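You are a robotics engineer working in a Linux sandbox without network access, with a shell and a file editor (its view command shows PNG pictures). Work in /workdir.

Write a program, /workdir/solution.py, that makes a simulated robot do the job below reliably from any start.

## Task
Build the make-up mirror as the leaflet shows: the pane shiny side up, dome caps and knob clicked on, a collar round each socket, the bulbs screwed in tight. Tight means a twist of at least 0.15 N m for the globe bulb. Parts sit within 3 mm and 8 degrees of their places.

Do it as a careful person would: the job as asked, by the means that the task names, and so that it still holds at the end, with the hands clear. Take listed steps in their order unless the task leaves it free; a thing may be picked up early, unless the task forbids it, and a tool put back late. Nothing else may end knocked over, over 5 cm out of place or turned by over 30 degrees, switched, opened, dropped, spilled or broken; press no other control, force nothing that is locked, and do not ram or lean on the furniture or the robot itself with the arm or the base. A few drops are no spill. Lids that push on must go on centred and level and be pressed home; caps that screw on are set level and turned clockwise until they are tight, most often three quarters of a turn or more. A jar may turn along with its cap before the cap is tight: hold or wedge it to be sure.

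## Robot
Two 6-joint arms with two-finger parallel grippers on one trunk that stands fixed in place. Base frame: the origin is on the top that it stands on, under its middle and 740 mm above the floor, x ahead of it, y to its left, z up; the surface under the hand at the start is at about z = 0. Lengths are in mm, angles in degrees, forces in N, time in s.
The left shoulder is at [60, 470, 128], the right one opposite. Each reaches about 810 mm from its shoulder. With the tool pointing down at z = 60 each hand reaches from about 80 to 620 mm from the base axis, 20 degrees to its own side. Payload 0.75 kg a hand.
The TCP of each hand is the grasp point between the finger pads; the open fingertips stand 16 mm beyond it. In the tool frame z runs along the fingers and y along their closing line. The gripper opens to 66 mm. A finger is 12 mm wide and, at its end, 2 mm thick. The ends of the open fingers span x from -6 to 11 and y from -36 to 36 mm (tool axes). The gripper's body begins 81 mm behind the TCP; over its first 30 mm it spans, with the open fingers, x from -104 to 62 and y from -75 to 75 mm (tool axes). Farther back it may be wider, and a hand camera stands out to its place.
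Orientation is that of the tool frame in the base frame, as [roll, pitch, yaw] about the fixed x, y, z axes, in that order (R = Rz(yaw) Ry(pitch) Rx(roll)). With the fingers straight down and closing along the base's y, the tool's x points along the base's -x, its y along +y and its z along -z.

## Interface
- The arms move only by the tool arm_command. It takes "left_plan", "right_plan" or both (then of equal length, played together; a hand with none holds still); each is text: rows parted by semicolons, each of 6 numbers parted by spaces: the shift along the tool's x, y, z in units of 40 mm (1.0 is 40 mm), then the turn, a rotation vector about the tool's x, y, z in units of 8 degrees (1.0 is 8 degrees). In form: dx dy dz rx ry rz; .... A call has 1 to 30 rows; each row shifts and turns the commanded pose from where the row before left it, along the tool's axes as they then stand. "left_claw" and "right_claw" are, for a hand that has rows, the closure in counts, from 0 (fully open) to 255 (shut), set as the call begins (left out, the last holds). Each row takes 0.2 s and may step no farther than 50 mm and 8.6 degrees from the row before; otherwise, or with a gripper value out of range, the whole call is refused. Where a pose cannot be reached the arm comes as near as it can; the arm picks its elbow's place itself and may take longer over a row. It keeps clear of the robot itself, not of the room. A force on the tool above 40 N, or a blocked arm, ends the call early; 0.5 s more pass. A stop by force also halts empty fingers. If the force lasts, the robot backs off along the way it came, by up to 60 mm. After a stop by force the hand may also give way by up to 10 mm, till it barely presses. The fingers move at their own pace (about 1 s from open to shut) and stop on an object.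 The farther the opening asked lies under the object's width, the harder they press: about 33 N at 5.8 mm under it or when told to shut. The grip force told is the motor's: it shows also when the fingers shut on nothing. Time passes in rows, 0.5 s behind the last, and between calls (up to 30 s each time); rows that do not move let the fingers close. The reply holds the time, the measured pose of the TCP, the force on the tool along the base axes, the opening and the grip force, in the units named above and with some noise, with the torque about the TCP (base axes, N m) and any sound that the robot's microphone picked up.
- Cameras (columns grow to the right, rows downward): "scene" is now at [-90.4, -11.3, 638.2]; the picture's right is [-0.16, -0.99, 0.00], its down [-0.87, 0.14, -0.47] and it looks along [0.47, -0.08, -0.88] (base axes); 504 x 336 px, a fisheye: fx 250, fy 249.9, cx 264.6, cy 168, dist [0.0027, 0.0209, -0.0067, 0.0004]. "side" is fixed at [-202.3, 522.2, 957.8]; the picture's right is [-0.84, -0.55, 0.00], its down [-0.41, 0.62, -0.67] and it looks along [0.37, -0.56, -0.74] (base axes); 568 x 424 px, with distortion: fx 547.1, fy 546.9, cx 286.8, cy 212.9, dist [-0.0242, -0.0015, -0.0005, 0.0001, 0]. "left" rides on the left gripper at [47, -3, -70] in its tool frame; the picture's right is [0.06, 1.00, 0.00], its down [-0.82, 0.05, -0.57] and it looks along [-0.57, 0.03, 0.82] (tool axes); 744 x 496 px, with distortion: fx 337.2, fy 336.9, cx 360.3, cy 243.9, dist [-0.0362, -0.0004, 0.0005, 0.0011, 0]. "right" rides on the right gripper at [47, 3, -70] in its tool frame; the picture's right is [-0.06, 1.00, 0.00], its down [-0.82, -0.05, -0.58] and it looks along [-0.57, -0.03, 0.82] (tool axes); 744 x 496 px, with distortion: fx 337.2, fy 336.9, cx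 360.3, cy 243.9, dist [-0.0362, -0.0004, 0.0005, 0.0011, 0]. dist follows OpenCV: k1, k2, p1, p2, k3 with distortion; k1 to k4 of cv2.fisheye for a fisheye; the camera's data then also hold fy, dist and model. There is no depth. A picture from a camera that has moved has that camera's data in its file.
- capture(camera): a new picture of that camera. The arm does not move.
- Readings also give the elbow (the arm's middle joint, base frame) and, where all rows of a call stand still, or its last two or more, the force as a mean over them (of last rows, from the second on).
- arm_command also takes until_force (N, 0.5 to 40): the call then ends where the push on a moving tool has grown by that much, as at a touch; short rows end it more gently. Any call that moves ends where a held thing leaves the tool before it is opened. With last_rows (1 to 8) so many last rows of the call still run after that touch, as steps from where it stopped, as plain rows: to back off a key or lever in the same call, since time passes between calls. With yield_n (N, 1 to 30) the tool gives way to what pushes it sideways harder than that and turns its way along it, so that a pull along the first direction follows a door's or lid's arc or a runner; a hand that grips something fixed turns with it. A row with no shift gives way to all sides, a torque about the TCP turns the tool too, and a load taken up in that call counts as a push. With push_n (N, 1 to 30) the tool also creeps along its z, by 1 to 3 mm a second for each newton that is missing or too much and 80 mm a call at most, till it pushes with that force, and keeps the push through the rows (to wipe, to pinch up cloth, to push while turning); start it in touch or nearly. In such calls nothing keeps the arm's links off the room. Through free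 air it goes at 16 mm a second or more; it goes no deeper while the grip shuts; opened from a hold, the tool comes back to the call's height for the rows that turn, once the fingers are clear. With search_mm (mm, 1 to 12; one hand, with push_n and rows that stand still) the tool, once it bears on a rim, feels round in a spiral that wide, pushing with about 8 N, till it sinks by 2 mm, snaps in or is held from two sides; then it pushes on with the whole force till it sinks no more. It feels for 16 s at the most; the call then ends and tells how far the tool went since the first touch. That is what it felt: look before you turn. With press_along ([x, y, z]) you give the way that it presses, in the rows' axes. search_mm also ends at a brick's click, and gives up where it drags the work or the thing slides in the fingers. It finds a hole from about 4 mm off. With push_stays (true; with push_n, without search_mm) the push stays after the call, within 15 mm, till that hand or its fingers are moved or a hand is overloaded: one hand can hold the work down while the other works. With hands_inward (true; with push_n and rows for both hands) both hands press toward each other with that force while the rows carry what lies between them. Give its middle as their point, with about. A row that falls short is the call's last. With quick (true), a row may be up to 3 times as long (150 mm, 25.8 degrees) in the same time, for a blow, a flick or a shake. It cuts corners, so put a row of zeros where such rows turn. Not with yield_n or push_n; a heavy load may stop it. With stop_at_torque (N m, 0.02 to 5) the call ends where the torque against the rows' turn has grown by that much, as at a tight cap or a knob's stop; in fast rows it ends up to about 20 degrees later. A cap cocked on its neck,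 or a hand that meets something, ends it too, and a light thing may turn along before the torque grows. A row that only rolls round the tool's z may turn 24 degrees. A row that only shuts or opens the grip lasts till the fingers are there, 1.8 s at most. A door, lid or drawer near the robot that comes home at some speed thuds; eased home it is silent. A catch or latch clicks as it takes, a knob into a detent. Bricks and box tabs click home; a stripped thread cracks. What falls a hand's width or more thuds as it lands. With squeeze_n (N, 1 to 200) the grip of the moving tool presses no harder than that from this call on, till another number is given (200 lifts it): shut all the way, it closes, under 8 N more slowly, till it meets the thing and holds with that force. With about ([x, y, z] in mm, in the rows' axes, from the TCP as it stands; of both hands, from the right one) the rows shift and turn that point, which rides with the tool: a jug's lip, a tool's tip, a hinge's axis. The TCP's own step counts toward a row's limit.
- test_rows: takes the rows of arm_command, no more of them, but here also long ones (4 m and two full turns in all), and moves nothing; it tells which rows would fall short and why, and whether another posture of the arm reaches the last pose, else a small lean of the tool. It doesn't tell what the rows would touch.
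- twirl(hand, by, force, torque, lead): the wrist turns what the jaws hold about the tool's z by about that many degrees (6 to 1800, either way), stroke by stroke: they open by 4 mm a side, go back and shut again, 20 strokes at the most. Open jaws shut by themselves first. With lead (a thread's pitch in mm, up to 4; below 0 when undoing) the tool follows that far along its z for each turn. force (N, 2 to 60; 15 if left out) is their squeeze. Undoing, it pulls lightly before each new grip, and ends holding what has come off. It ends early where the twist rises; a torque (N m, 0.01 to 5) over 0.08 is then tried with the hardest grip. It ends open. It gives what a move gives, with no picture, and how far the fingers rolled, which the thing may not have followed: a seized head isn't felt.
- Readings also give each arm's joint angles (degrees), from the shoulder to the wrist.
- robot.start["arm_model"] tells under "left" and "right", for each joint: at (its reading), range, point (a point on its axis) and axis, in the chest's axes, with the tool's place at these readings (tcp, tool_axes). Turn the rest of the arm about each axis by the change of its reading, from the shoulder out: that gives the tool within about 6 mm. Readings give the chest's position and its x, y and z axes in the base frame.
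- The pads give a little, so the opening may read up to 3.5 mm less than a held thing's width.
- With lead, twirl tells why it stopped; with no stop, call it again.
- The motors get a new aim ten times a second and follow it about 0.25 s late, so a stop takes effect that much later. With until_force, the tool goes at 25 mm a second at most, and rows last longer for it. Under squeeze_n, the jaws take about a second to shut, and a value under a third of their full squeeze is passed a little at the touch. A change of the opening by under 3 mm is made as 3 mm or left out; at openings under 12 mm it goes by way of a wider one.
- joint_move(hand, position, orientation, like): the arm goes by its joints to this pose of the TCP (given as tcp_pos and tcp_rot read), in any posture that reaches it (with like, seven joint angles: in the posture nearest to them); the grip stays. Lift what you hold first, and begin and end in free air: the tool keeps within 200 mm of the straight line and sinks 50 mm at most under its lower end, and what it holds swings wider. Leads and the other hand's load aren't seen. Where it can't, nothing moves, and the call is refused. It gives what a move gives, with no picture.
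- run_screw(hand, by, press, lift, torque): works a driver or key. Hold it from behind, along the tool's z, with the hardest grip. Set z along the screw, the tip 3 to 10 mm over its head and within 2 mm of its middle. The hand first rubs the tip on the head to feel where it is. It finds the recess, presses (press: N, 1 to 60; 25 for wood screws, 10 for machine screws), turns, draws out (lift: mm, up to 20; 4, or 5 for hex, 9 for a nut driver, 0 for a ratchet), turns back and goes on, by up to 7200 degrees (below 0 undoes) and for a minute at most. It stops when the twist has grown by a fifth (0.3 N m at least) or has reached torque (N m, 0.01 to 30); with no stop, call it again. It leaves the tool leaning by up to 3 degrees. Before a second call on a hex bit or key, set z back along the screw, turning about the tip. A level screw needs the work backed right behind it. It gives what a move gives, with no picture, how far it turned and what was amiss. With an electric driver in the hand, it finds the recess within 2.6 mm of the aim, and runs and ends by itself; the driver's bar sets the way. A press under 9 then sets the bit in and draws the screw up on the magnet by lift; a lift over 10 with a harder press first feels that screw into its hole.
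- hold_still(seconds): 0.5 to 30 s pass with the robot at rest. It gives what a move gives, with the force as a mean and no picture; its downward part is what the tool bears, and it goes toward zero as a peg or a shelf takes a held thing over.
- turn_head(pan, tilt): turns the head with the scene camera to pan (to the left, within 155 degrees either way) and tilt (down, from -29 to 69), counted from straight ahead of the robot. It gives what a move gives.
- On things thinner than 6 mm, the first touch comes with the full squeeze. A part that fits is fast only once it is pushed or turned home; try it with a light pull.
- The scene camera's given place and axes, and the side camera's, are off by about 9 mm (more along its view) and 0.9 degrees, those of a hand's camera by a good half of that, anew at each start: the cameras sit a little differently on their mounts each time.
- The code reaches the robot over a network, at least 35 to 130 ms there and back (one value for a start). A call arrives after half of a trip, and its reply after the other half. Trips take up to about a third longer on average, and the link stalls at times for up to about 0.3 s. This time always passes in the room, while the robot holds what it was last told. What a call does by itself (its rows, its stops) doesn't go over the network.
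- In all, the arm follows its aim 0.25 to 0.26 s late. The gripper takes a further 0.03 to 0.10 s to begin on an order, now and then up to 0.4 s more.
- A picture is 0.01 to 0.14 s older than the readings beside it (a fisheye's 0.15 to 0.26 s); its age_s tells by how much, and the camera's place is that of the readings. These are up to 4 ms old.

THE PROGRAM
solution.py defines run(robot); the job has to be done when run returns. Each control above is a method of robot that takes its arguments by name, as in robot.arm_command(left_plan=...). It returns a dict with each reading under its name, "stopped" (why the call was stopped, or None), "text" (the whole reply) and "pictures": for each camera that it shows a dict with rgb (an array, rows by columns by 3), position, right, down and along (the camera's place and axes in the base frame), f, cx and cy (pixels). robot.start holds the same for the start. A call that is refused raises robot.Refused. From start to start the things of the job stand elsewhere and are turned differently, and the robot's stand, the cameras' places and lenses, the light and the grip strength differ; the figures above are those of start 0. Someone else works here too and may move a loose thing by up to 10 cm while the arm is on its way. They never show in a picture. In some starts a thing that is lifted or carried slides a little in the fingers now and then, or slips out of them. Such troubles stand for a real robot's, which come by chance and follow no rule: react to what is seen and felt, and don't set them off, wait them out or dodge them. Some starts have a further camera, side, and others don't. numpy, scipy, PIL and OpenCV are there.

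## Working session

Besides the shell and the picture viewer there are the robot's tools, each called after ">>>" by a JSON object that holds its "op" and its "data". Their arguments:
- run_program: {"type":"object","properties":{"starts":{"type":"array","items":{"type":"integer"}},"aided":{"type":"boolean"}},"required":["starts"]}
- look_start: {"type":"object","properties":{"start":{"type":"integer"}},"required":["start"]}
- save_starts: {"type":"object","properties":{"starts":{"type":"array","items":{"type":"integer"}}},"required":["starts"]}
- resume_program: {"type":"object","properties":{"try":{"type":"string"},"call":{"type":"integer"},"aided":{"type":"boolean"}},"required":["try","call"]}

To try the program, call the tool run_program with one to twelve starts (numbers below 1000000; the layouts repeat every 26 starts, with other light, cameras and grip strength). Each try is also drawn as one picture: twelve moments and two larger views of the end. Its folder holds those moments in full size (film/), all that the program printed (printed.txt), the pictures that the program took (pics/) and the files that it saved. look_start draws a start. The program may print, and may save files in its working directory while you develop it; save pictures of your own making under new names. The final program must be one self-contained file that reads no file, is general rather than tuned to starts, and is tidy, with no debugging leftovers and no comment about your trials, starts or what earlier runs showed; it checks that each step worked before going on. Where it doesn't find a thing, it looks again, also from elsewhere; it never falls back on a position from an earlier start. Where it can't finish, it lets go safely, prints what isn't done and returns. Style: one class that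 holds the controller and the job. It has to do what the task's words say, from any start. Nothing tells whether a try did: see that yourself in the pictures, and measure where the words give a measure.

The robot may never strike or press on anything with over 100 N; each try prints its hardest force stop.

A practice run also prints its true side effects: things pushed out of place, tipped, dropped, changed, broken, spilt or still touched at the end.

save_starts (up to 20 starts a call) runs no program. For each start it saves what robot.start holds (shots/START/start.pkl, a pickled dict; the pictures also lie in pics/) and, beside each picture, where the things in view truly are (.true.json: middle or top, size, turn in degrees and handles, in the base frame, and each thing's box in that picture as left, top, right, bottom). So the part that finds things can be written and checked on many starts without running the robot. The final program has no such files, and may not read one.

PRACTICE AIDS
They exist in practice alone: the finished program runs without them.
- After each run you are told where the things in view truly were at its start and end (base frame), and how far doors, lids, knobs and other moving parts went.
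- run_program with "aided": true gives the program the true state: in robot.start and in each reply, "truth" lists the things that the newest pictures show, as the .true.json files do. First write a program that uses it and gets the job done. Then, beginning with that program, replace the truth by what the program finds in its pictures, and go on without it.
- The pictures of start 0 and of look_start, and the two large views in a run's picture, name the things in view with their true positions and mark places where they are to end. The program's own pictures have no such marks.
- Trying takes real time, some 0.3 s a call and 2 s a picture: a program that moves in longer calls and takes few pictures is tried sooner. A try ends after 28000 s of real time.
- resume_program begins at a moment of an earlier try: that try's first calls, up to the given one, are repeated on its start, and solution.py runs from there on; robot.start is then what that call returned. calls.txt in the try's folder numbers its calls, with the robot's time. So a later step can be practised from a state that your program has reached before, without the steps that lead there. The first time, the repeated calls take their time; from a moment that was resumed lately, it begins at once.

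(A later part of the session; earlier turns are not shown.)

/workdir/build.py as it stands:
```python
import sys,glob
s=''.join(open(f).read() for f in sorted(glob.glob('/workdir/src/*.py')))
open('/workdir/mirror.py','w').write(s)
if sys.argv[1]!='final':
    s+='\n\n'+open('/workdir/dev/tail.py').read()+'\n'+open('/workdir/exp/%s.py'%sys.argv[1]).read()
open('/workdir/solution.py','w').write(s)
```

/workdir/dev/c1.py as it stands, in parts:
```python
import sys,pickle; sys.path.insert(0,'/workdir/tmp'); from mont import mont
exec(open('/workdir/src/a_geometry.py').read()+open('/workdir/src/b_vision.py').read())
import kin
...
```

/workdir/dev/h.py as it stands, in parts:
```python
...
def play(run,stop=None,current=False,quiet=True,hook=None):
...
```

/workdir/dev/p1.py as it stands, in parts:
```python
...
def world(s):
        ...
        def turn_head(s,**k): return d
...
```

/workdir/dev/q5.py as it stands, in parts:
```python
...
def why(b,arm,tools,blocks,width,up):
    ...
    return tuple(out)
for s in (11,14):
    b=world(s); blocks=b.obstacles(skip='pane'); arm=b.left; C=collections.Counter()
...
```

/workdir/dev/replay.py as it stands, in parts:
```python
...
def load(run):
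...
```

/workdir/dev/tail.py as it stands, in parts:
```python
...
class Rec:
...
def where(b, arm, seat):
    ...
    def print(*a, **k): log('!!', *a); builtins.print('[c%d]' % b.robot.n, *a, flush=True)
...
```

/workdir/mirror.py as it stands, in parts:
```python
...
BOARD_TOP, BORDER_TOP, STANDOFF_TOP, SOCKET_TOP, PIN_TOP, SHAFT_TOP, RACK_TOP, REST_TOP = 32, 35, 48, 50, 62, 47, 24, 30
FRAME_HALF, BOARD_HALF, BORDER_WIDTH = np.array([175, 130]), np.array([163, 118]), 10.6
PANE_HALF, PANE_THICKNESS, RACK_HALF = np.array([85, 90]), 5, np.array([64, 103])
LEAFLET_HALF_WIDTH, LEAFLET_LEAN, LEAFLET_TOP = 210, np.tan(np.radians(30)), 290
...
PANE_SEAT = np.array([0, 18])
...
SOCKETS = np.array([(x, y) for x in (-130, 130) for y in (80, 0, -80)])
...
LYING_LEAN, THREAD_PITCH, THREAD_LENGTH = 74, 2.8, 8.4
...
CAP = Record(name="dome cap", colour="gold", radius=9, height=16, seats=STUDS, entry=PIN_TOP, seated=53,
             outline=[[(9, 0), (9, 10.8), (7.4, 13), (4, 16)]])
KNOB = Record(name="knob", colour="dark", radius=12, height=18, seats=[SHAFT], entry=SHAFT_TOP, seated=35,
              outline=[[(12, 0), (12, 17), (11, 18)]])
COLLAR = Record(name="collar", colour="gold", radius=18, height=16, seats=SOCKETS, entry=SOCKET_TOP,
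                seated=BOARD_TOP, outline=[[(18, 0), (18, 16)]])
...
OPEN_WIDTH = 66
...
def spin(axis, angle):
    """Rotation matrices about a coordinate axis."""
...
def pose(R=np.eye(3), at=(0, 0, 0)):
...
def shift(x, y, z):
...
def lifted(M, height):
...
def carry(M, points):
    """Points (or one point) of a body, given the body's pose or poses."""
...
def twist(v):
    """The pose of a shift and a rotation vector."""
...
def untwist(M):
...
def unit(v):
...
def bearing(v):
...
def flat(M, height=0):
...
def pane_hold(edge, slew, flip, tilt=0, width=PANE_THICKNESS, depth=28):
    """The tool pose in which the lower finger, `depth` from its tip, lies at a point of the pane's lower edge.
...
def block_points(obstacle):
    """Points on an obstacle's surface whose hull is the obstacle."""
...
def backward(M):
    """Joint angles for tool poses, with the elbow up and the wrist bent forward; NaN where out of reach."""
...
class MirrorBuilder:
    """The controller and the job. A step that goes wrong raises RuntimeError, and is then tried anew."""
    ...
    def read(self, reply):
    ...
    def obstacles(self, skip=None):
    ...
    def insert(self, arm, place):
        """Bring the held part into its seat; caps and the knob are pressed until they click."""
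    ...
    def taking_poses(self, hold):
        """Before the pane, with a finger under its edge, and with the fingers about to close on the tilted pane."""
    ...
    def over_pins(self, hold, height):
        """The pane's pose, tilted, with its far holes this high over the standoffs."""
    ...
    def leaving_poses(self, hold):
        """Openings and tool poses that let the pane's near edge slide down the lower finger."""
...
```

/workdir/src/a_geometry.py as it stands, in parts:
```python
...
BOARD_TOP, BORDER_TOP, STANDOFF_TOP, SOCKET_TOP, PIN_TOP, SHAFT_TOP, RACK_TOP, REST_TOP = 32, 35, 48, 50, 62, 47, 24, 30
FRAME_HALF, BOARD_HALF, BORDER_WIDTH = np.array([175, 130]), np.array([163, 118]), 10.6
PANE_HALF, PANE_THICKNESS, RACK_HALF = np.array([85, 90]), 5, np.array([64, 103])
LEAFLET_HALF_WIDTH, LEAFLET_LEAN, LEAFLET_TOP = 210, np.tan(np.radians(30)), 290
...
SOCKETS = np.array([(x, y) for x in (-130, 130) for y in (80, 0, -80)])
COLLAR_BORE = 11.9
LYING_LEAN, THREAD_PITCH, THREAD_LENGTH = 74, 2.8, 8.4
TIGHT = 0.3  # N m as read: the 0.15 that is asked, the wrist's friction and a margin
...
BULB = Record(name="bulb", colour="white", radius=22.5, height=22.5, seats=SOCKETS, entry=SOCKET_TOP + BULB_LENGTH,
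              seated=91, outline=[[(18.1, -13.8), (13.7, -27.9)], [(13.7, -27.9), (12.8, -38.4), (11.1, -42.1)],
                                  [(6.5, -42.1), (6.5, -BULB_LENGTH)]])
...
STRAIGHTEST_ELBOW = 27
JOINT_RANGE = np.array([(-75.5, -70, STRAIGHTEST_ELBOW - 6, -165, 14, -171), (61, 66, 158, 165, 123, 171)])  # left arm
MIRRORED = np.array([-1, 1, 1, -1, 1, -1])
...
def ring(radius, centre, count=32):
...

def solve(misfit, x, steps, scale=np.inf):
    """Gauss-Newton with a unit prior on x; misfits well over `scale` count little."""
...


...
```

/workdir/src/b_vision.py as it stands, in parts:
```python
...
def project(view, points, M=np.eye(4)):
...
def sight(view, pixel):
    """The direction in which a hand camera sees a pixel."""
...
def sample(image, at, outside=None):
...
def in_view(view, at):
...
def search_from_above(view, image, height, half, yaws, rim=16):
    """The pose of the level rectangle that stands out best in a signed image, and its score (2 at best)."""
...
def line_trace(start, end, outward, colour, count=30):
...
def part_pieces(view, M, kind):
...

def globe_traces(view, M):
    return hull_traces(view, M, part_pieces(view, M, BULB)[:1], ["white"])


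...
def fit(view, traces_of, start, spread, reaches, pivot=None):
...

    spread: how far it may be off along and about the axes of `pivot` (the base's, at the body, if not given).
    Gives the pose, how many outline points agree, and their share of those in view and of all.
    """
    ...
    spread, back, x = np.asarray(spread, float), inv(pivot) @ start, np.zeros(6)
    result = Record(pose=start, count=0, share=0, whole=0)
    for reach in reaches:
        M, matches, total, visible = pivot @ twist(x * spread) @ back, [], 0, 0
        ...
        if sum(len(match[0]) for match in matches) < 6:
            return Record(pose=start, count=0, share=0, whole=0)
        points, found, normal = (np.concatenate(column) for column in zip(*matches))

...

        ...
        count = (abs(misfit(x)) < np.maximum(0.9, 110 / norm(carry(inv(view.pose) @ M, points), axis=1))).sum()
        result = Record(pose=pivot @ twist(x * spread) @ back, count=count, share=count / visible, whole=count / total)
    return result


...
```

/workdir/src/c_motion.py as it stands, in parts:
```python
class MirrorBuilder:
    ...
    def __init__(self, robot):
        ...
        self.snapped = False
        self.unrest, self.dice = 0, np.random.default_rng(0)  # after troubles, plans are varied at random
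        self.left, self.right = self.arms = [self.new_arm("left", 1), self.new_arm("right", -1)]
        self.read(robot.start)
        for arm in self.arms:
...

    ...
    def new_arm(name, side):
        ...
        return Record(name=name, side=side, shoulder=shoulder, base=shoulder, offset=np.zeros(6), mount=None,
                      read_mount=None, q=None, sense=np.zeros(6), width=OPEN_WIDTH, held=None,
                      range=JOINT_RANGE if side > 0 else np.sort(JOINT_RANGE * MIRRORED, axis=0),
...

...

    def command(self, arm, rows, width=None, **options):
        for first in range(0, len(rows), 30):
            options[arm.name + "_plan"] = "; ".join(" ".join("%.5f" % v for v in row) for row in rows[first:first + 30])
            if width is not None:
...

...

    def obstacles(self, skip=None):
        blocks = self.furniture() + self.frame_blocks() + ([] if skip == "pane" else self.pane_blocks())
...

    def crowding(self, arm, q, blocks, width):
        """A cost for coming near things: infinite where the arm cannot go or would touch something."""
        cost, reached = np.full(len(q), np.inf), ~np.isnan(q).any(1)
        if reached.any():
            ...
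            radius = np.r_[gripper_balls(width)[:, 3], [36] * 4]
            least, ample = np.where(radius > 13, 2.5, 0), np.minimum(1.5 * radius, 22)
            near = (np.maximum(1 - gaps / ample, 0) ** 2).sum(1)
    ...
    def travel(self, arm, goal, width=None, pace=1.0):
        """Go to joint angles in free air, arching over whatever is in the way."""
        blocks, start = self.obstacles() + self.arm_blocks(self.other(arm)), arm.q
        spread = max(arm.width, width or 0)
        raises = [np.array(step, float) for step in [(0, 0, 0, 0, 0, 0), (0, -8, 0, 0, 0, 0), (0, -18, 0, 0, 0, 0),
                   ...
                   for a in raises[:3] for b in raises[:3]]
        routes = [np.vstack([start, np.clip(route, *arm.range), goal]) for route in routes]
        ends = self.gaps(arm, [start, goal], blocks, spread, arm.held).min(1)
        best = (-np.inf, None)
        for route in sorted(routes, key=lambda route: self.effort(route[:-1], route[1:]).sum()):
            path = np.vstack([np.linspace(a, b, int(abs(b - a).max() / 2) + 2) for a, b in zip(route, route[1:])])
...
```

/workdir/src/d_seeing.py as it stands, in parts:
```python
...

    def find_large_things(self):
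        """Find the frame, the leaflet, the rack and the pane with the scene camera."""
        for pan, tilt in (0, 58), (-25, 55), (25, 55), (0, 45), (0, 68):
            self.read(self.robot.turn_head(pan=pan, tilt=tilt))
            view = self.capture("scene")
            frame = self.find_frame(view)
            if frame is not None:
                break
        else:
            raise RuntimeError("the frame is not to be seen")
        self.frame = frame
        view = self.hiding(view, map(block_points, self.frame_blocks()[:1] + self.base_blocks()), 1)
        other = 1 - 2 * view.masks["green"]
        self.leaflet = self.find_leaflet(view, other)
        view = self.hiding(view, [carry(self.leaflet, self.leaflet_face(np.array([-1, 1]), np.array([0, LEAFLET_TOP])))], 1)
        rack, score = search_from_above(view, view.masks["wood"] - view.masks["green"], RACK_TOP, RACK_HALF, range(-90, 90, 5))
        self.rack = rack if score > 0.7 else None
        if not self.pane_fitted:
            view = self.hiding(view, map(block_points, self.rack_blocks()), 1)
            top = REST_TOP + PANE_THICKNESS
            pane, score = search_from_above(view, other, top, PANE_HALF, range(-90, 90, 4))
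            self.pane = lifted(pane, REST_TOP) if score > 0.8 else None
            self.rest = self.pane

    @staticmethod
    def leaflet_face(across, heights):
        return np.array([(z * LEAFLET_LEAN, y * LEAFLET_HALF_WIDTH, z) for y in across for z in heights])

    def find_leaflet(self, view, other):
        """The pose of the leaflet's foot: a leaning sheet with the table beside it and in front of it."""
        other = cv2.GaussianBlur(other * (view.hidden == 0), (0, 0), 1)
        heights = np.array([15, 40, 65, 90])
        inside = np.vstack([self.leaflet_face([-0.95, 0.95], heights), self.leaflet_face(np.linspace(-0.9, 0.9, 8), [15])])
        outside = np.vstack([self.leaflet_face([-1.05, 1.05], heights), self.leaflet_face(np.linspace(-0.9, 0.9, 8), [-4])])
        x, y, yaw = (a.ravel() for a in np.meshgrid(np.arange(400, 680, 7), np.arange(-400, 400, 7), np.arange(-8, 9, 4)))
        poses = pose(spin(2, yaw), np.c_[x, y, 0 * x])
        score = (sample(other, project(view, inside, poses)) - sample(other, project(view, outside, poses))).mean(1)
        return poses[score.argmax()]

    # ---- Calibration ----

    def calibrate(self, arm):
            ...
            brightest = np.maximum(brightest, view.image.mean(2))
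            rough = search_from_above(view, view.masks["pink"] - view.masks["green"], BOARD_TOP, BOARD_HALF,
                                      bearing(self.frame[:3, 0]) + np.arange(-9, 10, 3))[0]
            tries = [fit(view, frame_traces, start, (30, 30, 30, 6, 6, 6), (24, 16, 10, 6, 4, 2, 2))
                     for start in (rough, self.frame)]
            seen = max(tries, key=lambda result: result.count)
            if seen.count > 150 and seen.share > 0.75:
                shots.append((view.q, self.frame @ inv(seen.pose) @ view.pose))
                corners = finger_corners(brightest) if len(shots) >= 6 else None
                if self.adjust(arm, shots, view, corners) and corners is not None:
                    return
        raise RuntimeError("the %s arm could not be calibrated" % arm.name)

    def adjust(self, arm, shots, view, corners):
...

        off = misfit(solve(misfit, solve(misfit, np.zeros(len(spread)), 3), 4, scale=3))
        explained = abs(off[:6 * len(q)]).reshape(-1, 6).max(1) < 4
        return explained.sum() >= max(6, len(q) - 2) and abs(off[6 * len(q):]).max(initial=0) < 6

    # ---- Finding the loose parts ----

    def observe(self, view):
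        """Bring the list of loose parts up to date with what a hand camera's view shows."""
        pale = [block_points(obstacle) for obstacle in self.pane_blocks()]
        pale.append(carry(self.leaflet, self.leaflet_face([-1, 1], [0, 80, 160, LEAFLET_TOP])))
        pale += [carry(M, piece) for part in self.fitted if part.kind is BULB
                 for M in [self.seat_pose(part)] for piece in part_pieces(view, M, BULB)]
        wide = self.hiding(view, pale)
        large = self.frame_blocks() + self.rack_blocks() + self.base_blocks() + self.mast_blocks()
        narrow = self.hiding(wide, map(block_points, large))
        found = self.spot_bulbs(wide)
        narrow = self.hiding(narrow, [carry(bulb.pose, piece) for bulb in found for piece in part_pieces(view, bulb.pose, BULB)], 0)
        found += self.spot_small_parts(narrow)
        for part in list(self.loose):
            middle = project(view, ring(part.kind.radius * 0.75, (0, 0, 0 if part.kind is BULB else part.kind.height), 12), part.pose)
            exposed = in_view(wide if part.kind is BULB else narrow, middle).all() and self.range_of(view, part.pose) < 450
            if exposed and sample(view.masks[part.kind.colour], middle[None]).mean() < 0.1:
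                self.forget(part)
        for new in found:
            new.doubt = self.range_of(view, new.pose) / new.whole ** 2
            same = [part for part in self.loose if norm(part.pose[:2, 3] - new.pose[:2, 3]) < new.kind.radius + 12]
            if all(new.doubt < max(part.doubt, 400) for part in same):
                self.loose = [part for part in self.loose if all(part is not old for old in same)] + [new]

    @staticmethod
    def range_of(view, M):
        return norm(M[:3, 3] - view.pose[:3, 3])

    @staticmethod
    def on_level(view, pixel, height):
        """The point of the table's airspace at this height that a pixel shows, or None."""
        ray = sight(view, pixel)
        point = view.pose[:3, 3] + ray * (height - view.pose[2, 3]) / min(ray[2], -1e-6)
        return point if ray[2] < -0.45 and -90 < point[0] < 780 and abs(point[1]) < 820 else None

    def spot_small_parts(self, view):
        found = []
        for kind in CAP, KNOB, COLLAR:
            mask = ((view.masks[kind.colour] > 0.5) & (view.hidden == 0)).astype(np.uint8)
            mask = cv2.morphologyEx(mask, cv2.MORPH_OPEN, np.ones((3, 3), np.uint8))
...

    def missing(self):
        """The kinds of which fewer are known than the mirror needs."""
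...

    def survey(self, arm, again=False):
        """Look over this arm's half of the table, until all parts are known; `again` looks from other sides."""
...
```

```bash
cd /workdir/dev; python - <<'E'
import pickle
d=pickle.load(open('/workdir/shots/11/start.pkl','rb')); print(d['arm_model']['left']['range'],d['arm_model']['right']['range'])
E
cat > q6.py <<'E'
exec(open('q5.py').read().split('for s in (11,14)')[0])
b=world(11); blocks=b.obstacles(skip='pane'); arm=b.left; print(bearing(b.pane[:3,0]),bearing(b.frame[:3,0]))
for side,flip in itertools.product((0,1,2,3),(-1,1)):
  for slew in range(-60,61,10):
    o=[]
    for along in (-50,-38,-20,0,20,38,50):
        half=PANE_HALF[side%2]; hold=Record(arm=arm,edge=pose(spin(2,90*side))@shift(-half,along,0),half=half,span=2*half-19,slew=slew,flip=flip)
        hold.grip=inv(pane_hold(hold.edge,slew,flip))
        if abs(hold.grip[0,3]-4)>45: continue
        w=why(b,arm,b.taking_poses(hold),blocks,66,30)
        for turn in 0,180:
            way=Record(**vars(hold),turn=turn,tilt=13); tool=b.over_pins(way,7)@inv(way.grip); v=why(b,arm,[tool],blocks,5,30)+tuple(why(b,arm,[t],blocks,w_,15)[0] for w_,t in b.leaving_poses(way))
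            if v[0]=='ok' and sum(x!='ok' for x in w+v)<=3: o.append('%d/%d:%s|%s'%(along,turn,','.join(w),','.join(v)))
    if o: print(side,flip,slew,'  '.join(o).replace('ok','.'))
b=world(14); arm=b.left
for flip in -1,1:
    hold=Record(arm=arm,edge=shift(-85,0,0),half=85,span=151,slew=0,flip=flip,turn=180,tilt=13); hold.grip=inv(pane_hold(hold.edge,0,flip))
    a,e=b.taking_poses(hold)[-1],b.over_pins(hold,30)@inv(hold.grip)
    for up in 35,100,160:
        top=max(a[2,3],e[2,3])+up; A,E=lifted(a,top-a[2,3]),lifted(e,top-e[2,3]); st=untwist(inv(A)@E)
        print(flip,up,[tuple(int(x) for x in backward(inv(arm.base)@A@twist(st*t))[3:]) for t in np.linspace(0,1,8)])
E
python q6.py
```

```text
[[-175.0, 175.0], [-104.0, 70.0], [0.0, 0.0], [2.0, 178.0], [-175.0, 175.0], [-105.0, 126.0], [-175.0, 175.0]] [[-175.0, 175.0], [-104.0, 70.0], [0.0, 0.0], [2.0, 178.0], [-175.0, 175.0], [-105.0, 126.0], [-175.0, 175.0]]
-99.0 -8.0
1 -1 -50 38/180:hit6,hit20,hit7|.,.,.,.  50/180:hit6,hit20,hit20|.,.,.,.
1 -1 -40 20/180:hit7,hit25,hit25|.,.,.,.  38/180:hit6,hit7,hit7|.,.,.,.  50/180:hit6,hit7,hit7|.,.,.,.
1 -1 -30 0/180:j2,hit20,j2|.,.,.,.  20/180:j2,hit20,j2|.,.,.,.  38/180:j2,hit7,hit7|.,.,.,.  50/180:j2,hit7,hit7|.,.,.,.
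1 -1 -20 0/180:j2,j2,j2|.,.,.,.  20/180:j2,j2,j2|.,.,.,.  38/180:j2,j2,j2|.,.,.,.  50/180:j2,j2,j2|.,.,.,.
1 -1 -10 -20/180:j2,j2,j2|.,.,.,.  0/180:j2,j2,j2|.,.,.,.  20/180:j2,j2,j2|.,.,.,.  38/180:j2,j2,j2|.,.,.,.  50/180:j2,j2,j2|.,.,.,.
1 -1 0 -38/180:j2,j2,j2|.,.,.,.  -20/180:j2,j2,j2|.,.,.,.  0/180:j2,j2,j2|.,.,.,.  20/180:j2,j2,j2|.,.,.,.  38/180:j2,j2,j2|.,.,.,.
1 -1 10 -50/180:j2,.,j2|.,.,.,.  -38/180:j2,.,j2|.,.,.,.  -20/180:j2,j2,j2|.,.,.,.  0/180:j2,j2,j2|.,.,.,.  20/180:j2,j2,j2|.,.,.,.
1 -1 20 -50/180:hit29,.,.|.,.,.,.  -38/180:j2,.,.|.,.,.,.  -20/180:j2,.,.|.,.,.,.  0/180:j2,.,j2|.,.,.,.
1 -1 30 -50/180:.,.,.|.,j3,j3,j3  -38/180:hit29,.,.|.,.,j3,j4  -20/180:hit29,.,.|.,.,j3,j4  0/180:j2,.,.|.,.,j4,.
1 -1 50 -50/180:hit25,hit25,.|.,.,.,.  -38/180:hit25,hit25,.|.,.,.,.
1 1 -20 0/180:j2,j2,j2|.,.,.,.
1 1 -10 -20/180:j2,j2,j2|.,.,.,.  0/180:j2,j2,j2|.,.,.,.  20/180:j2,j2,j2|.,.,.,.  38/180:j2,j2,j2|.,.,.,.  50/180:j2,j2,j2|.,.,.,.
1 1 0 -38/180:j2,j2,j2|.,.,.,.  -20/180:j2,j2,j2|.,.,.,.  0/180:j2,j2,j2|.,.,.,.  20/180:j2,j2,j2|.,.,.,.  38/180:j2,j2,j2|.,.,.,.
1 1 10 -50/180:j2,.,.|.,.,.,.  -38/180:j2,.,j2|.,.,.,.  -20/180:j2,j2,j2|.,.,.,.  0/180:j2,j2,j2|.,.,.,.  20/180:j2,j2,j2|.,.,.,.
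1 1 20 -50/180:.,.,.|.,.,j4,.  -38/180:.,.,.|.,.,.,.  -20/180:j2,.,.|.,.,.,.  0/180:j2,.,j2|.,.,.,.
1 1 30 -38/180:.,.,.|.,j3,j3,j3  -20/180:.,.,.|.,.,j3,j4  0/180:.,.,.|.,.,j4,.
1 1 50 -50/180:hit16,hit16,hit16|.,.,.,.  -38/180:hit16,hit16,hit16|.,.,.,.
3 -1 -50 38/0:reach,reach,reach|.,.,.,.  50/0:reach,reach,reach|.,.,.,.
3 -1 -40 20/0:reach,reach,reach|.,.,.,.  38/0:reach,reach,reach|.,.,.,.  50/0:reach,reach,reach|.,.,.,.
3 -1 -30 0/0:reach,reach,reach|.,.,.,.  20/0:reach,reach,reach|.,.,.,.  38/0:reach,reach,reach|.,.,.,.  50/0:reach,reach,reach|.,.,.,.
3 -1 -20 0/0:reach,reach,reach|.,.,.,.  20/0:reach,reach,reach|.,.,.,.  38/0:reach,reach,reach|.,.,.,.  50/0:reach,reach,reach|.,.,.,.
3 -1 -10 -20/0:reach,reach,reach|.,.,.,.  0/0:reach,reach,reach|.,.,.,.  20/0:reach,reach,reach|.,.,.,.  38/0:reach,reach,reach|.,.,.,.  50/0:reach,reach,reach|.,.,.,.
3 -1 0 -38/0:reach,reach,reach|.,.,.,.  -20/0:reach,reach,reach|.,.,.,.  0/0:reach,reach,reach|.,.,.,.  20/0:reach,reach,reach|.,.,.,.  38/0:reach,reach,reach|.,.,.,.
3 -1 10 -50/0:reach,reach,reach|.,.,.,.  -38/0:reach,reach,reach|.,.,.,.  -20/0:reach,reach,reach|.,.,.,.  0/0:reach,reach,reach|.,.,.,.  20/0:reach,reach,reach|.,.,.,.
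3 -1 20 -50/0:reach,reach,reach|.,.,.,.  -38/0:reach,reach,reach|.,.,.,.  -20/0:reach,reach,reach|.,.,.,.  0/0:reach,reach,reach|.,.,.,.
3 -1 50 -50/0:reach,j1,reach|.,.,.,.  -38/0:reach,j1,reach|.,.,.,.
3 1 -20 0/0:reach,reach,reach|.,.,.,.
3 1 -10 -20/0:reach,reach,reach|.,.,.,.  0/0:reach,reach,reach|.,.,.,.  20/0:reach,reach,reach|.,.,.,.  38/0:reach,reach,reach|.,.,.,.  50/0:reach,reach,reach|.,.,.,.
3 1 0 -38/0:reach,reach,reach|.,.,.,.  -20/0:reach,reach,reach|.,.,.,.  0/0:reach,reach,reach|.,.,.,.  20/0:reach,reach,reach|.,.,.,.  38/0:reach,reach,reach|.,.,.,.
3 1 10 -50/0:reach,reach,reach|.,.,.,.  -38/0:reach,reach,reach|.,.,.,.  -20/0:reach,reach,reach|.,.,.,.  0/0:reach,reach,reach|.,.,.,.  20/0:reach,reach,reach|.,.,.,.
3 1 20 -38/0:reach,reach,reach|.,.,.,.  -20/0:reach,reach,reach|.,.,.,.  0/0:reach,reach,reach|.,.,.,.
3 1 50 -50/0:reach,j1,reach|.,.,.,.  -38/0:reach,j1,reach|.,.,.,.
-1 35 [(-64, 103, 33), (-65, 98, 37), (-67, 93, 40), (-71, 89, 42), (-75, 84, 44), (-81, 79, 46), (-88, 73, 48), (-96, 67, 50)]
-1 100 [(-66, 107, 24), (-67, 102, 28), (-68, 97, 30), (-71, 92, 32), (-74, 87, 32), (-78, 81, 33), (-84, 74, 33), (-90, 66, 33)]
-1 160 [(-69, 111, 14), (-69, 106, 18), (-70, 101, 20), (-72, 96, 21), (-74, 90, 21), (-77, 84, 21), (-80, 76, 20), (-84, 67, 19)]
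1 35 [(-63, 103, -145), (-65, 98, -141), (-67, 93, -138), (-70, 88, -136), (-75, 84, -134), (-81, 79, -132), (-88, 73, -131), (-97, 67, -129)]
1 100 [(-66, 107, -154), (-66, 102, -151), (-68, 97, -148), (-71, 92, -147), (-74, 87, -146), (-79, 81, -146), (-84, 74, -146), (-90, 66, -145)]
1 160 [(-69, 111, -164), (-69, 106, -160), (-70, 101, -158), (-71, 96, -157), (-74, 90, -157), (-77, 83, -158), (-81, 76, -159), (-85, 66, -160)]
```

```bash
cd /workdir; cp -r src src_v1; python - <<'E'
def edit(p,*pairs):
    s=open(p).read()
    for a,b in zip(pairs[::2],pairs[1::2]):
        assert s.count(a)==1,(p,a,s.count(a)); s=s.replace(a,b)
    open(p,'w').write(s)
open('dev/ed.py','w').write('''def edit(p,*pairs):
    p='/workdir/src/'+p if '/' not in p else p
    s=open(p).read()
    for a,b in zip(pairs[::2],pairs[1::2]):
        assert s.count(a)==1,(p,a,s.count(a)); s=s.replace(a,b)
    open(p,'w').write(s)
def between(p,a,b,new):
    p='/workdir/src/'+p if '/' not in p else p
    s=open(p).read(); assert s.count(a)==1,(a,s.count(a)); i=s.index(a); j=s.index(b,i+1) if b else len(s)
    open(p,'w').write(s[:i]+new+s[j:])
''')
import sys; sys.path.insert(0,'dev'); from ed import *
edit('a_geometry.py',
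"np.array([85, 90]), 5, np.array([64, 103])","np.array([85, 90]), 5, np.array([65, 105])",
"COLLAR_BORE = 11.9\n","RACK_HOLES = np.array([(x, y) for x in (-37, 37) for y in (-74, 0, 74)])\nCOLLAR_BORE = 11.9\n",
"(-75.5, -70, STRAIGHTEST_ELBOW - 6, -165, 14, -171), (61, 66, 158, 165, 123, 171)","(-76.5, -70, STRAIGHTEST_ELBOW - 6, -170, 11, -172), (62, 67, 159, 170, 124, 172)",
"def solve(misfit","""def ball(radius, centre):
    rim = ring(radius, (0, 0, 0), 8)
    return centre + np.vstack([rim, rim @ spin(0, 90), rim @ spin(1, 90)])


def solve(misfit""")
edit('b_vision.py',
"def globe_traces(view, M):\n    return hull_traces(view, M, part_pieces(view, M, BULB)[:1], [\"white\"])\n",
'''def body_traces(view, M, kind=BULB):
    """The silhouette of a bulb's globe or of another part's body."""
    return hull_traces(view, M, part_pieces(view, M, kind)[:1], [kind.colour])


def rack_traces(view, M):
    box = np.array([(x, y, z) for x in (-1, 1) for y in (-1, 1) for z in (0, RACK_TOP)]) * np.r_[RACK_HALF, 1]
    return hull_traces(view, M, [box], ["wood"]) + [ring_trace(7.5, np.r_[hole, RACK_TOP], -1, None, 8) for hole in RACK_HOLES]


def leaflet_face(across, heights):
    return np.array([(z * LEAFLET_LEAN, y * LEAFLET_HALF_WIDTH, z) for y in across for z in heights])


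def leaflet_traces(view, M):
    """The foot of the leaflet and the lower part of its sides."""
    sides = [line_trace(*leaflet_face([side], [10, 130]), (0, side, 0), "plain", 15) for side in (-1, 1)]
    return sides + [line_trace(*leaflet_face([-1, 1], [0]), (-1, 0, 0), "plain", 40)]
''')
E
grep -n "globe_traces\|leaflet_face" src/*.py | cut -c1-60; python build.py final; cd dev; cat > q7.py <<'E'
from h import *
for run,stop in (('016_start6',66),('016_start0',70),('016_start24',56),('016_start17',60)):
    V=[];S=[]
    def hook(m,box):
        f=m.MirrorBuilder.observe; m.MirrorBuilder.observe=lambda s,v:V.append(v) or f(s,v)
        f2=m.MirrorBuilder.find_leaflet; m.MirrorBuilder.find_leaflet=lambda s,v,o:S.append(v) or f2(s,v,o)
    box=play(run,stop=stop,hook=hook); b=box.b
    import mirror as m
    P=lambda r:'(%.0f,%.0f|%.1f n%d %.2f %.2f)'%(*r.pose[:2,3],m.bearing(r.pose[:3,0]),r.count,r.share,r.whole)
    for tr,M in ((m.rack_traces,b.rack),(m.leaflet_traces,b.leaflet)):
        r=m.fit(S[0],tr,M,(15,15,0,0,0,4),(6,4,3,2,2)); print(run,M[:2,3],'scene',P(r)); o=[]
        for v in V:
            x=m.fit(v,tr,r.pose,(8,8,0,0,0,2),(14,9,5,3,2))
            if x.whole>.2: o.append(P(x))
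        print('   ',*o)
E
python q7.py
```

```text
src/b_vision.py:182:def leaflet_face(across, heights):
src/b_vision.py:188:    sides = [line_trace(*leaflet_face([s
src/b_vision.py:189:    return sides + [line_trace(*leaflet_
src/d_seeing.py:74:        view = self.hiding(view, [carry(s
src/d_seeing.py:85:    def leaflet_face(across, heights):
src/d_seeing.py:92:        inside = np.vstack([self.leaflet_
src/d_seeing.py:93:        outside = np.vstack([self.leaflet
src/d_seeing.py:152:        pale.append(carry(self.leaflet, 
src/d_seeing.py:222:                    globes.append(fit(vi
src/f_bulbs.py:31:        seen = max((fit(view, globe_traces
016_start6 [ 428. -264.] scene (439,-269|0.7 n92 0.82 0.82)
    (440,-271|0.6 n62 0.78 0.55) (440,-269|0.7 n67 0.96 0.60) (440,-270|0.6 n51 0.98 0.46) (440,-272|0.6 n83 0.99 0.74) (440,-272|0.6 n101 0.90 0.90) (441,-272|0.6 n104 0.93 0.93) (441,-271|0.6 n79 0.95 0.71) (442,-271|0.6 n106 0.95 0.95) (442,-272|0.6 n62 0.91 0.55) (441,-271|0.7 n53 0.98 0.47)
016_start6 [561. -36.] scene (577,-39|1.9 n70 1.00 1.00)
    (577,-43|1.9 n51 1.00 0.73) (578,-44|1.7 n31 1.00 0.44) (578,-39|1.9 n40 1.00 0.57) (577,-39|2.0 n56 0.80 0.80) (575,-37|2.2 n35 0.95 0.50) (576,-38|2.1 n54 1.00 0.77) (578,-38|2.1 n40 1.00 0.57) (579,-39|2.1 n24 0.75 0.34) (583,-39|2.1 n33 0.92 0.47) (581,-39|2.0 n15 0.94 0.21) (579,-41|2.1 n50 0.98 0.71)
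016_start0 [ 420. -452.] scene (439,-462|0.9 n100 0.89 0.89)
    (438,-465|0.5 n96 0.94 0.86) (438,-465|0.6 n99 0.88 0.88) (439,-464|0.6 n84 0.82 0.75) (438,-463|0.5 n59 0.97 0.53) (437,-465|0.6 n91 0.81 0.81)
016_start0 [ 519. -120.] scene (525,-123|1.1 n70 1.00 1.00)
    (518,-127|1.2 n41 0.98 0.59) (521,-131|1.3 n29 1.00 0.41) (522,-123|1.3 n30 1.00 0.43) (527,-118|1.4 n35 0.83 0.50) (525,-123|1.1 n18 1.00 0.26) (522,-120|1.1 n48 0.79 0.69) (521,-123|1.3 n45 1.00 0.64) (522,-123|1.3 n55 0.87 0.79) (523,-123|1.3 n38 1.00 0.54) (525,-120|1.2 n40 1.00 0.57) (527,-126|1.2 n45 0.80 0.64) (526,-128|1.0 n22 1.00 0.31) (524,-129|1.2 n55 0.92 0.79) (523,-121|1.6 n17 1.00 0.24) (520,-125|1.2 n44 0.96 0.63)
016_start24 [ 432. -184.] scene (439,-184|-0.1 n103 0.92 0.92)
    (437,-176|-0.6 n61 0.94 0.54) (436,-177|-0.6 n46 0.85 0.41) (437,-178|-0.5 n100 0.93 0.89) (440,-178|-0.6 n84 0.88 0.75) (438,-179|-0.7 n99 0.92 0.88) (438,-176|-0.5 n37 1.00 0.33) (438,-177|-0.6 n29 0.94 0.26) (439,-177|-0.5 n68 0.94 0.61)
016_start24 [547. 111.] scene (563,105|1.2 n59 0.84 0.84)
    (553,109|1.3 n40 1.00 0.57) (553,110|1.3 n55 0.95 0.79) (555,108|1.2 n53 1.00 0.76) (557,112|1.3 n33 0.73 0.47) (560,112|1.4 n40 0.95 0.57) (561,110|1.4 n18 0.75 0.26) (557,114|1.3 n60 1.00 0.86) (555,100|1.4 n25 0.83 0.36)
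016_start17 [ 420. -316.] scene (435,-327|0.6 n85 0.76 0.76)
    (433,-318|0.3 n50 0.83 0.45) (432,-316|0.3 n63 0.98 0.56) (433,-318|0.3 n89 0.86 0.79) (432,-318|0.3 n100 0.89 0.89) (434,-318|0.5 n30 0.91 0.27)
016_start17 [533.  -8.] scene (544,-12|4.6 n58 0.83 0.83)
    (536,-6|4.7 n17 1.00 0.24) (536,-6|4.6 n55 1.00 0.79) (537,-7|4.6 n26 1.00 0.37) (540,-11|4.6 n38 1.00 0.54) (541,-4|4.6 n31 0.91 0.44) (540,-3|4.7 n19 1.00 0.27) (538,-2|4.6 n50 1.00 0.71) (536,-5|4.7 n45 0.98 0.64) (537,-3|4.7 n55 0.98 0.79) (538,-2|4.6 n38 1.00 0.54) (539,-6|4.6 n24 0.92 0.34)
```

```bash
cd /workdir; python - <<'E'
import sys; sys.path.insert(0,'dev'); from ed import *
edit('c_motion.py',
"""        self.unrest, self.dice = 0, np.random.default_rng(0)  # after troubles, plans are varied at random
        self.left, self.right = self.arms = [self.new_arm("left", 1), self.new_arm("right", -1)]
""","""        self.frame_in_doubt = False
        self.shunned = []  # tool poses at which something went wrong; plans keep away from them
        self.left, self.right = self.arms = [self.new_arm("left", 1), self.new_arm("right", -1)]
        self.busy = self.left
""",
"width=OPEN_WIDTH, held=None,","width=OPEN_WIDTH, held=None, calibrated=False,",
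"    def command(self, arm, rows, width=None, **options):\n","    def command(self, arm, rows, width=None, **options):\n        self.busy = arm\n",
"    def obstacles(self, skip=None):",'''    def ground(self, point):
        """The heights at which a part could rest at this point."""
        def over(M, half):
            return M is not None and (abs(carry(inv(M), point)[:2]) < half).all()

        if self.pane_fitted and over(self.pane, PANE_HALF):
            return [STANDOFF_TOP + PANE_THICKNESS]
        if over(self.frame, FRAME_HALF):
            on_socket = norm(carry(inv(self.frame), point)[:2] - SOCKETS, axis=1).min() < 14
            return [BOARD_TOP] + [SOCKET_TOP] * int(on_socket)
        return [RACK_TOP if over(self.rack, RACK_HALF) else 0]

    def obstacles(self, skip=None):''',
"""        routes = [np.vstack([start, np.clip(route, *arm.range), goal]) for route in routes]
""","""        routes = [np.vstack([start, np.clip(route, *arm.range), goal]) for route in routes]
        if np.isnan(goal).any():
            raise RuntimeError("the %s arm cannot reach its goal" % arm.name)
""")
edit('c_motion.py',"""        routes = [np.vstack([start, np.clip(route, *arm.range), goal]) for route in routes]
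        if np.isnan(goal).any():
            raise RuntimeError("the %s arm cannot reach its goal" % arm.name)
""","""        routes = [np.vstack([start, np.clip(route, *arm.range), goal]) for route in routes]
""",
"""        blocks, start = self.obstacles() + self.arm_blocks(self.other(arm)), arm.q
""","""        if np.isnan(goal).any():
            raise RuntimeError("the %s arm cannot reach its goal" % arm.name)
        blocks, start = self.obstacles() + self.arm_blocks(self.other(arm)), arm.q
""",
"""    def crowding(self, arm, q, blocks, width):
        \"\"\"A cost for coming near things: infinite where the arm cannot go or would touch something.\"\"\"
""","""    def crowding(self, arm, q, blocks, width, margin=1):
        \"\"\"A cost for coming near things: infinite where the arm cannot go or would come within the margin.\"\"\"
""",
"np.where(radius > 13, 2.5, 0), np","np.where(radius > 13, 2.5, 0) + margin - 1, np")

between('d_seeing.py',"    def find_large_things","    # ---- Calibration",'''    def find_large_things(self):
        """Find the frame, the leaflet, the rack and the pane with the scene camera."""
        for pan, tilt in (0, 58), (-25, 55), (25, 55), (0, 45), (0, 68):
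            self.read(self.robot.turn_head(pan=pan, tilt=tilt))
            view = self.capture("scene")
            frame = self.find_frame(view)
            if frame is not None:
                break
        else:
            raise RuntimeError("the frame is not to be seen")
        self.frame = frame
        view = self.hiding(view, map(block_points, self.frame_blocks()[:1] + self.base_blocks()), 1)
        other = 1 - 2 * view.masks["green"]
        self.leaflet = fit(view, leaflet_traces, self.find_leaflet(view, other), (15, 15, 0, 0, 0, 4), (6, 4, 3, 2, 2)).pose
        view = self.hiding(view, [carry(self.leaflet, leaflet_face([-1, 1], [0, LEAFLET_TOP]))], 1)
        rack, score = search_from_above(view, view.masks["wood"] - view.masks["green"], RACK_TOP, RACK_HALF, range(-90, 90, 5))
        self.rack = fit(view, rack_traces, rack, (15, 15, 0, 0, 0, 4), (6, 4, 3, 2, 2)).pose if score > 0.7 else None
        view = self.hiding(view, map(block_points, self.rack_blocks()), 1)
        pane, score = search_from_above(view, other, REST_TOP + PANE_THICKNESS, PANE_HALF, range(-90, 90, 4))
        self.pane = self.rest = lifted(pane, REST_TOP) if score > 0.8 else None

    @staticmethod
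    def find_leaflet(view, other):
        """The pose of the leaflet's foot: a leaning sheet with the table beside it and in front of it."""
        other = cv2.GaussianBlur(other * (view.hidden == 0), (0, 0), 1)
        heights, foot = [15, 40, 65, 90], np.linspace(-0.9, 0.9, 8)
        inside = np.vstack([leaflet_face([-0.95, 0.95], heights), leaflet_face(foot, [15])])
        outside = np.vstack([leaflet_face([-1.05, 1.05], heights), leaflet_face(foot, [-4])])
        x, y, yaw = (a.ravel() for a in np.meshgrid(np.arange(400, 680, 7), np.arange(-400, 400, 7), np.arange(-8, 9, 4)))
        poses = pose(spin(2, yaw), np.c_[x, y, 0 * x])
        score = (sample(other, project(view, inside, poses)) - sample(other, project(view, outside, poses))).mean(1)
        return poses[score.argmax()]

    def fit_frame(self, view, start, spread, reaches, bodies=()):
        """Fit the frame to a hand camera's view, leaving out what the pane, the bulbs and these bodies hide."""
        bodies = list(bodies) + [block_points(obstacle) for obstacle in self.pane_blocks()]
        bodies += [body for part in self.fitted if part.kind is BULB for body in self.bodies(view, BULB, self.seat_pose(part))]
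        return fit(self.hiding(view, bodies), lambda v, M: frame_traces(v, M, not self.pane_fitted), start, spread, reaches)

    def sight_frame(self, view, spread):
        """Fit the frame to a view in which it may lie far from where it is expected."""
        rough = search_from_above(view, view.masks["pink"] - view.masks["green"], BOARD_TOP, BOARD_HALF,
                                  bearing(self.frame[:3, 0]) + np.arange(-21, 22, 3))[0]
        tries = [self.fit_frame(view, start, spread, (24, 16, 10, 6, 4, 2, 2)) for start in (rough, self.frame)]
        return max(tries, key=lambda seen: seen.count)

    def measure_frame(self, view, bodies=()):
        """The frame's pose as this view has it, if it shows enough of it. The pose that is kept follows."""
        seen = self.fit_frame(view, self.frame, (3, 3, 0.7, 0.15, 0.15, 0.6), (12, 7, 4, 2, 2), bodies)
        if seen.count > 14 and seen.share > 0.5:
            self.place_frame(seen.pose)
            return seen.pose
        if seen.visible > 45:
            self.frame_in_doubt = True
            raise RuntimeError("the frame is not where it was")
        return self.frame

    def find_frame_again(self, arm):
        self.park(self.other(arm))
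        seen = self.sight_frame(self.look_at(arm, self.on_frame((0, 0), BOARD_TOP), 380), (30, 30, 2, 0.3, 0.3, 6))
        if seen.count < 80 or seen.share < 0.55:
            raise RuntimeError("the frame is not to be seen")
        self.place_frame(seen.pose)
        self.frame_in_doubt = False

    def place_frame(self, M):
        self.frame = flat(M)
        if self.pane_fitted:
            self.pane = self.frame @ shift(*PANE_SEAT, STANDOFF_TOP)

    @staticmethod
    def bodies(view, kind, M):
        return [carry(M, piece) for piece in part_pieces(view, M, kind)]

''')
edit('d_seeing.py',
"""            rough = search_from_above(view, view.masks["pink"] - view.masks["green"], BOARD_TOP, BOARD_HALF,
                                      bearing(self.frame[:3, 0]) + np.arange(-9, 10, 3))[0]
            tries = [fit(view, frame_traces, start, (30, 30, 30, 6, 6, 6), (24, 16, 10, 6, 4, 2, 2))
                     for start in (rough, self.frame)]
            seen = max(tries, key=lambda result: result.count)
""","""            seen = self.sight_frame(view, (30, 30, 30, 6, 6, 6))
""",
"""corners is not None:
                    return
""","""corners is not None:
                    arm.calibrated = True
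                    return
""",
"""        off = misfit(solve(misfit, solve(misfit, np.zeros(len(spread)), 3), 4, scale=3))
        explained = abs(off[:6 * len(q)]).reshape(-1, 6).max(1) < 4
        return explained.sum() >= max(6, len(q) - 2) and abs(off[6 * len(q):]).max(initial=0) < 6
""","""        x = solve(misfit, solve(misfit, np.zeros(len(spread)), 3), 4, scale=3)
        off = abs(misfit(x))
        explained = off[:6 * len(q)].reshape(-1, 6).max(1) < 4
        return explained.sum() >= max(6, len(q) - 2) and off[6 * len(q):].max(initial=0) < 6 and abs(x[:2]).max() < 4
""")
edit('b_vision.py',
"    result = Record(pose=start, count=0, share=0, whole=0)\n","",
"            return Record(pose=start, count=0, share=0, whole=0)\n","            return Record(pose=start, count=0, visible=visible, share=0, whole=0)\n",
"""        result = Record(pose=pivot @ twist(x * spread) @ back, count=count, share=count / visible, whole=count / total)
    return result
""","""    return Record(pose=pivot @ twist(x * spread) @ back, count=count, visible=visible, share=count / visible, whole=count / total)


def best_fit(results):
    return max(results, key=lambda seen: seen.count * seen.share, default=Record(count=0, share=0, whole=0))
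""",
"Gives the pose, how many outline points agree, and their share of those in view and of all.","Gives the pose, how many outline points agree and are visible, and the share that agree of those and of all.")

between('d_seeing.py',"    # ---- Finding the loose parts","    def missing",'''    # ---- Finding the loose parts ----

    def observe(self, view, anywhere=False):
        """Bring what is known of the loose things up to date with a hand camera's view.

        Parts are looked for on the table and in the rack; with `anywhere`, missing ones also on the frame and the pane.
        """
        self.rack, self.leaflet = self.follow(view, rack_traces, self.rack), self.follow(view, leaflet_traces, self.leaflet)
        known = [carry(self.leaflet, leaflet_face([-1, 1], [0, 80, 160, LEAFLET_TOP]))]
        known += [body for part in self.fitted for body in self.bodies(view, part.kind, self.seat_pose(part))]
        known += map(block_points, self.base_blocks() + self.mast_blocks())
        everywhere = self.hiding(view, known)
        off_pane = self.hiding(everywhere, map(block_points, self.pane_blocks()))
        found = self.spot_bulbs(off_pane)
        bulbs = [body for bulb in found for body in self.bodies(view, BULB, bulb.pose)]
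        table = self.hiding(off_pane, bulbs + [block_points(large) for large in self.frame_blocks() + self.rack_blocks()])
        found += self.spot_small_parts(table, (CAP, KNOB, COLLAR))
        for part in list(self.loose):
            middle = project(view, ring(part.kind.radius * 0.75, self.middle(part), 12))
            exposed = in_view(off_pane if part.kind is BULB else table, middle).all() and self.range_of(view, part.pose) < 450
            if exposed and sample(view.masks[part.kind.colour], middle[None]).mean() < 0.1:
                self.forget(part)
        for new in found:
            self.remember(view, new)
        if anywhere:
            border = self.hiding(everywhere, bulbs + [block_points(edge) for edge in self.frame_blocks()[1:5]], 0)
            for kind in self.missing():
                found = self.spot_bulbs(everywhere, True) if kind is BULB else self.spot_small_parts(border, [kind])
                for new in sorted(found, key=lambda seen: -seen.whole):
                    if any(kind is lacking for lacking in self.missing()):
                        self.remember(view, new)

    def remember(self, view, new):
        """Keep the sighting of a part, unless a much better one of that place is known."""
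        new.doubt = self.range_of(view, new.pose) / new.whole ** 2
        same = [part for part in self.loose if norm(self.middle(part) - self.middle(new)) < new.kind.radius + 12]
        if all(new.doubt < max(part.doubt, 400) for part in same):
            self.loose = [part for part in self.loose if all(part is not old for old in same)] + [new]

    def forget(self, part):
        self.loose = [other for other in self.loose if other is not part]

    @staticmethod
    def follow(view, traces_of, M):
        """A better pose of the rack or the leaflet, if the view shows it well."""
        if M is None or carry(inv(view.pose), M[:3, 3])[2] < 80:
            return M
        seen = fit(view, traces_of, M, (5, 5, 0, 0, 0, 1), (14, 9, 5, 3, 2))
        return seen.pose if seen.count > 35 and seen.share > 0.8 else M

    @staticmethod
    def middle(part):
        return carry(part.pose, (0, 0, 0 if part.kind is BULB else part.kind.height / 2))

    @staticmethod
    def range_of(view, M):
        return norm(M[:3, 3] - view.pose[:3, 3])

    def resting_points(self, view, pixel, height):
        """The points that a pixel may show, if they are this high over the table or over something on it."""
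        ray, points = sight(view, pixel), []
        for level in (0, RACK_TOP, BOARD_TOP, SOCKET_TOP, STANDOFF_TOP + PANE_THICKNESS) if ray[2] < -0.45 else []:
            point = view.pose[:3, 3] + ray * (level + height - view.pose[2, 3]) / ray[2]
            if -90 < point[0] < 780 and abs(point[1]) < 820 and level in self.ground(point):
                points.append(point)
        return points

    def spot_small_parts(self, view, kinds):
        found = []
        for kind in kinds:
            mask = ((view.masks[kind.colour] > 0.5) & (view.hidden == 0)).astype(np.uint8)
            mask = cv2.morphologyEx(mask, cv2.MORPH_OPEN, np.ones((3, 3), np.uint8))
            for outline in cv2.findContours(mask, cv2.RETR_EXTERNAL, cv2.CHAIN_APPROX_SIMPLE)[0]:
                blob, tries = cv2.moments(cv2.convexHull(outline)), []
                if blob["m00"] < 50:
                    continue
                for point in self.resting_points(view, (blob["m10"] / blob["m00"], blob["m01"] / blob["m00"]), kind.height / 2):
                    M = pose(at=point - (0, 0, kind.height / 2))
                    area = cv2.contourArea(cv2.convexHull(project(view, part_pieces(view, M, kind)[0], M).astype(np.float32)))
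                    if 0.45 < blob["m00"] / area < (1.5 if point[2] < STANDOFF_TOP else 2.2):
                        tries.append(self.fit_resting(view, kind, point))
                seen = best_fit(tries)
                if seen.share > 0.7 and seen.whole > 0.5:
                    found.append(seen)
        return found

    def fit_part(self, view, kind, start, spread, pivot=None):
        reach = np.clip(1400 / self.range_of(view, start), 3, 12)
        seen = fit(view, lambda v, M: part_traces(v, M, kind), start, spread, (reach, reach * 0.6, 3, 2), pivot)
        seen.kind = kind
        return seen

    def fit_resting(self, view, kind, middle):
        """Fit a small part whose middle would be here if it stood upright; it may have fallen on its side or top."""
        centring = shift(0, 0, -kind.height / 2)
        upright = self.fit_part(view, kind, pose(at=middle) @ centring, (6, 6, 1, 0, 0, 0))
        if upright.share > (0.72 if kind is COLLAR else 0.88):
            return upright
        signed = (2 * view.masks[kind.colour] - 1) * (view.hidden == 0)
        raised = middle + (0, 0, kind.radius - kind.height / 2)
        ways = [pose(spin(2, yaw) @ spin(1, 90), raised) @ centring for yaw in range(0, 360, 15)]
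        tries = []
        for start in sorted(ways, key=lambda M: -overlap(view, M, kind, signed))[:3]:
            tries.append(self.fit_part(view, kind, start, (6, 6, 1, 0, 0, 10), pose(at=raised)))
        if kind is CAP:
            tries.append(self.fit_part(view, kind, pose(spin(1, 180), middle) @ centring, (6, 6, 1, 0, 0, 0)))
        tipped = best_fit(tries)
        return tipped if tipped.share > max(upright.share + 0.15, 0.8) else upright

    def spot_bulbs(self, view, anywhere=False):
        white = ((view.masks["white"] > 0.5) & (view.hidden == 0)).astype(np.uint8)
        depth = cv2.distanceTransform(np.pad(white, 1), cv2.DIST_L2, 5)[1:-1, 1:-1]
        peaks = (depth > 7) & (depth >= cv2.dilate(depth, np.ones((15, 15), np.uint8)))
        found = []
        for row, column in sorted(zip(*np.nonzero(peaks)), key=lambda peak: -depth[peak])[:40]:
            points = self.resting_points(view, (column, row), BULB.radius)
            points += [point for point in self.resting_points(view, (column, row), 45) if point[2] > 45]
            globes = []
            for point in points:
                size = BULB.radius * view.focal[0] / carry(inv(view.pose), point)[2]
                new = all(norm(point - bulb.pose[:3, 3]) > 35 for bulb in found)
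                if new and 0.7 < depth[row, column] / size < 1.25 and (anywhere or max(self.ground(point)) < BOARD_TOP):
                    globes.append(fit(view, body_traces, pose(at=point), (10, 10, 10, 0, 0, 0), (size / 3 + 2, size / 6 + 2, 3, 2)))
            globe = best_fit(globes)
            if globe.share > 0.5 and globe.whole > 0.4:
                seen = self.fit_bulb(view, globe.pose[:3, 3])
                if seen.share > 0.6 and seen.whole > 0.45 and all(norm((seen.pose - bulb.pose)[:3, 3]) > 35 for bulb in found):
                    found.append(seen)
        return found

    def fit_bulb(self, view, middle):
        """Fit a bulb about a globe: it lies, leans on something, or stands in the rack or a socket."""
        bulb = np.maximum(2 * view.masks["white"] - 1, -view.masks["green"] - view.masks["pink"] - 0.2) * (view.hidden == 0)
        ray, ground, tries = unit(middle - view.pose[:3, 3]), self.ground(middle), []
        rests = [(level + BULB.radius, lean) for level in {0, ground[0]} for lean in (LYING_LEAN, 100)]
        rests += [(RACK_TOP + 42, 0)] * (RACK_TOP in ground) + [(BULB.seated + THREAD_LENGTH, 0)] * (SOCKET_TOP in ground)
        for height, lean in rests:
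            point = middle + ray * (height - middle[2]) / ray[2]
            if norm(point - middle) < 0.1 * norm(middle - view.pose[:3, 3]) + 5:
                ways = [pose(spin(2, yaw) @ spin(1, lean), point) for yaw in range(0, 360 if lean else 1, 15)]
                start = max(ways, key=lambda M: overlap(view, M, BULB, bulb))
                ways = [pose(spin(2, yaw) @ start[:3, :3], point) for yaw in (0, -5, 5)]
                start = max(ways, key=lambda M: overlap(view, M, BULB, bulb))
                tries.append(self.fit_part(view, BULB, start, (4, 4, 2, 12, 4, 0), start))
                tries[-1].count *= 0.9 if lean > 90 else 1
        return best_fit(tries)

''')
between('d_seeing.py',"    def survey",None,'''    def survey(self, arm, anywhere=False, turn=None):
        """Look over this arm's half of the table, until all parts are known."""
        for x, y in (620, 330), (450, 450), (270, 520), (230, 250), (60, 200), (150, -40), (520, 60), (80, 640):
            if self.missing():
                self.glance(arm, np.array([x, y * arm.side, 0]), 400 if turn is None else 330, anywhere, turn)

    def glance(self, arm, point, distance, anywhere=False, turn=None):
        try:
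            self.observe(self.look_at(arm, point, distance, turn=turn), anywhere)
        except RuntimeError as trouble:
            print(trouble)

''')
E
```

```text
(no output)
```

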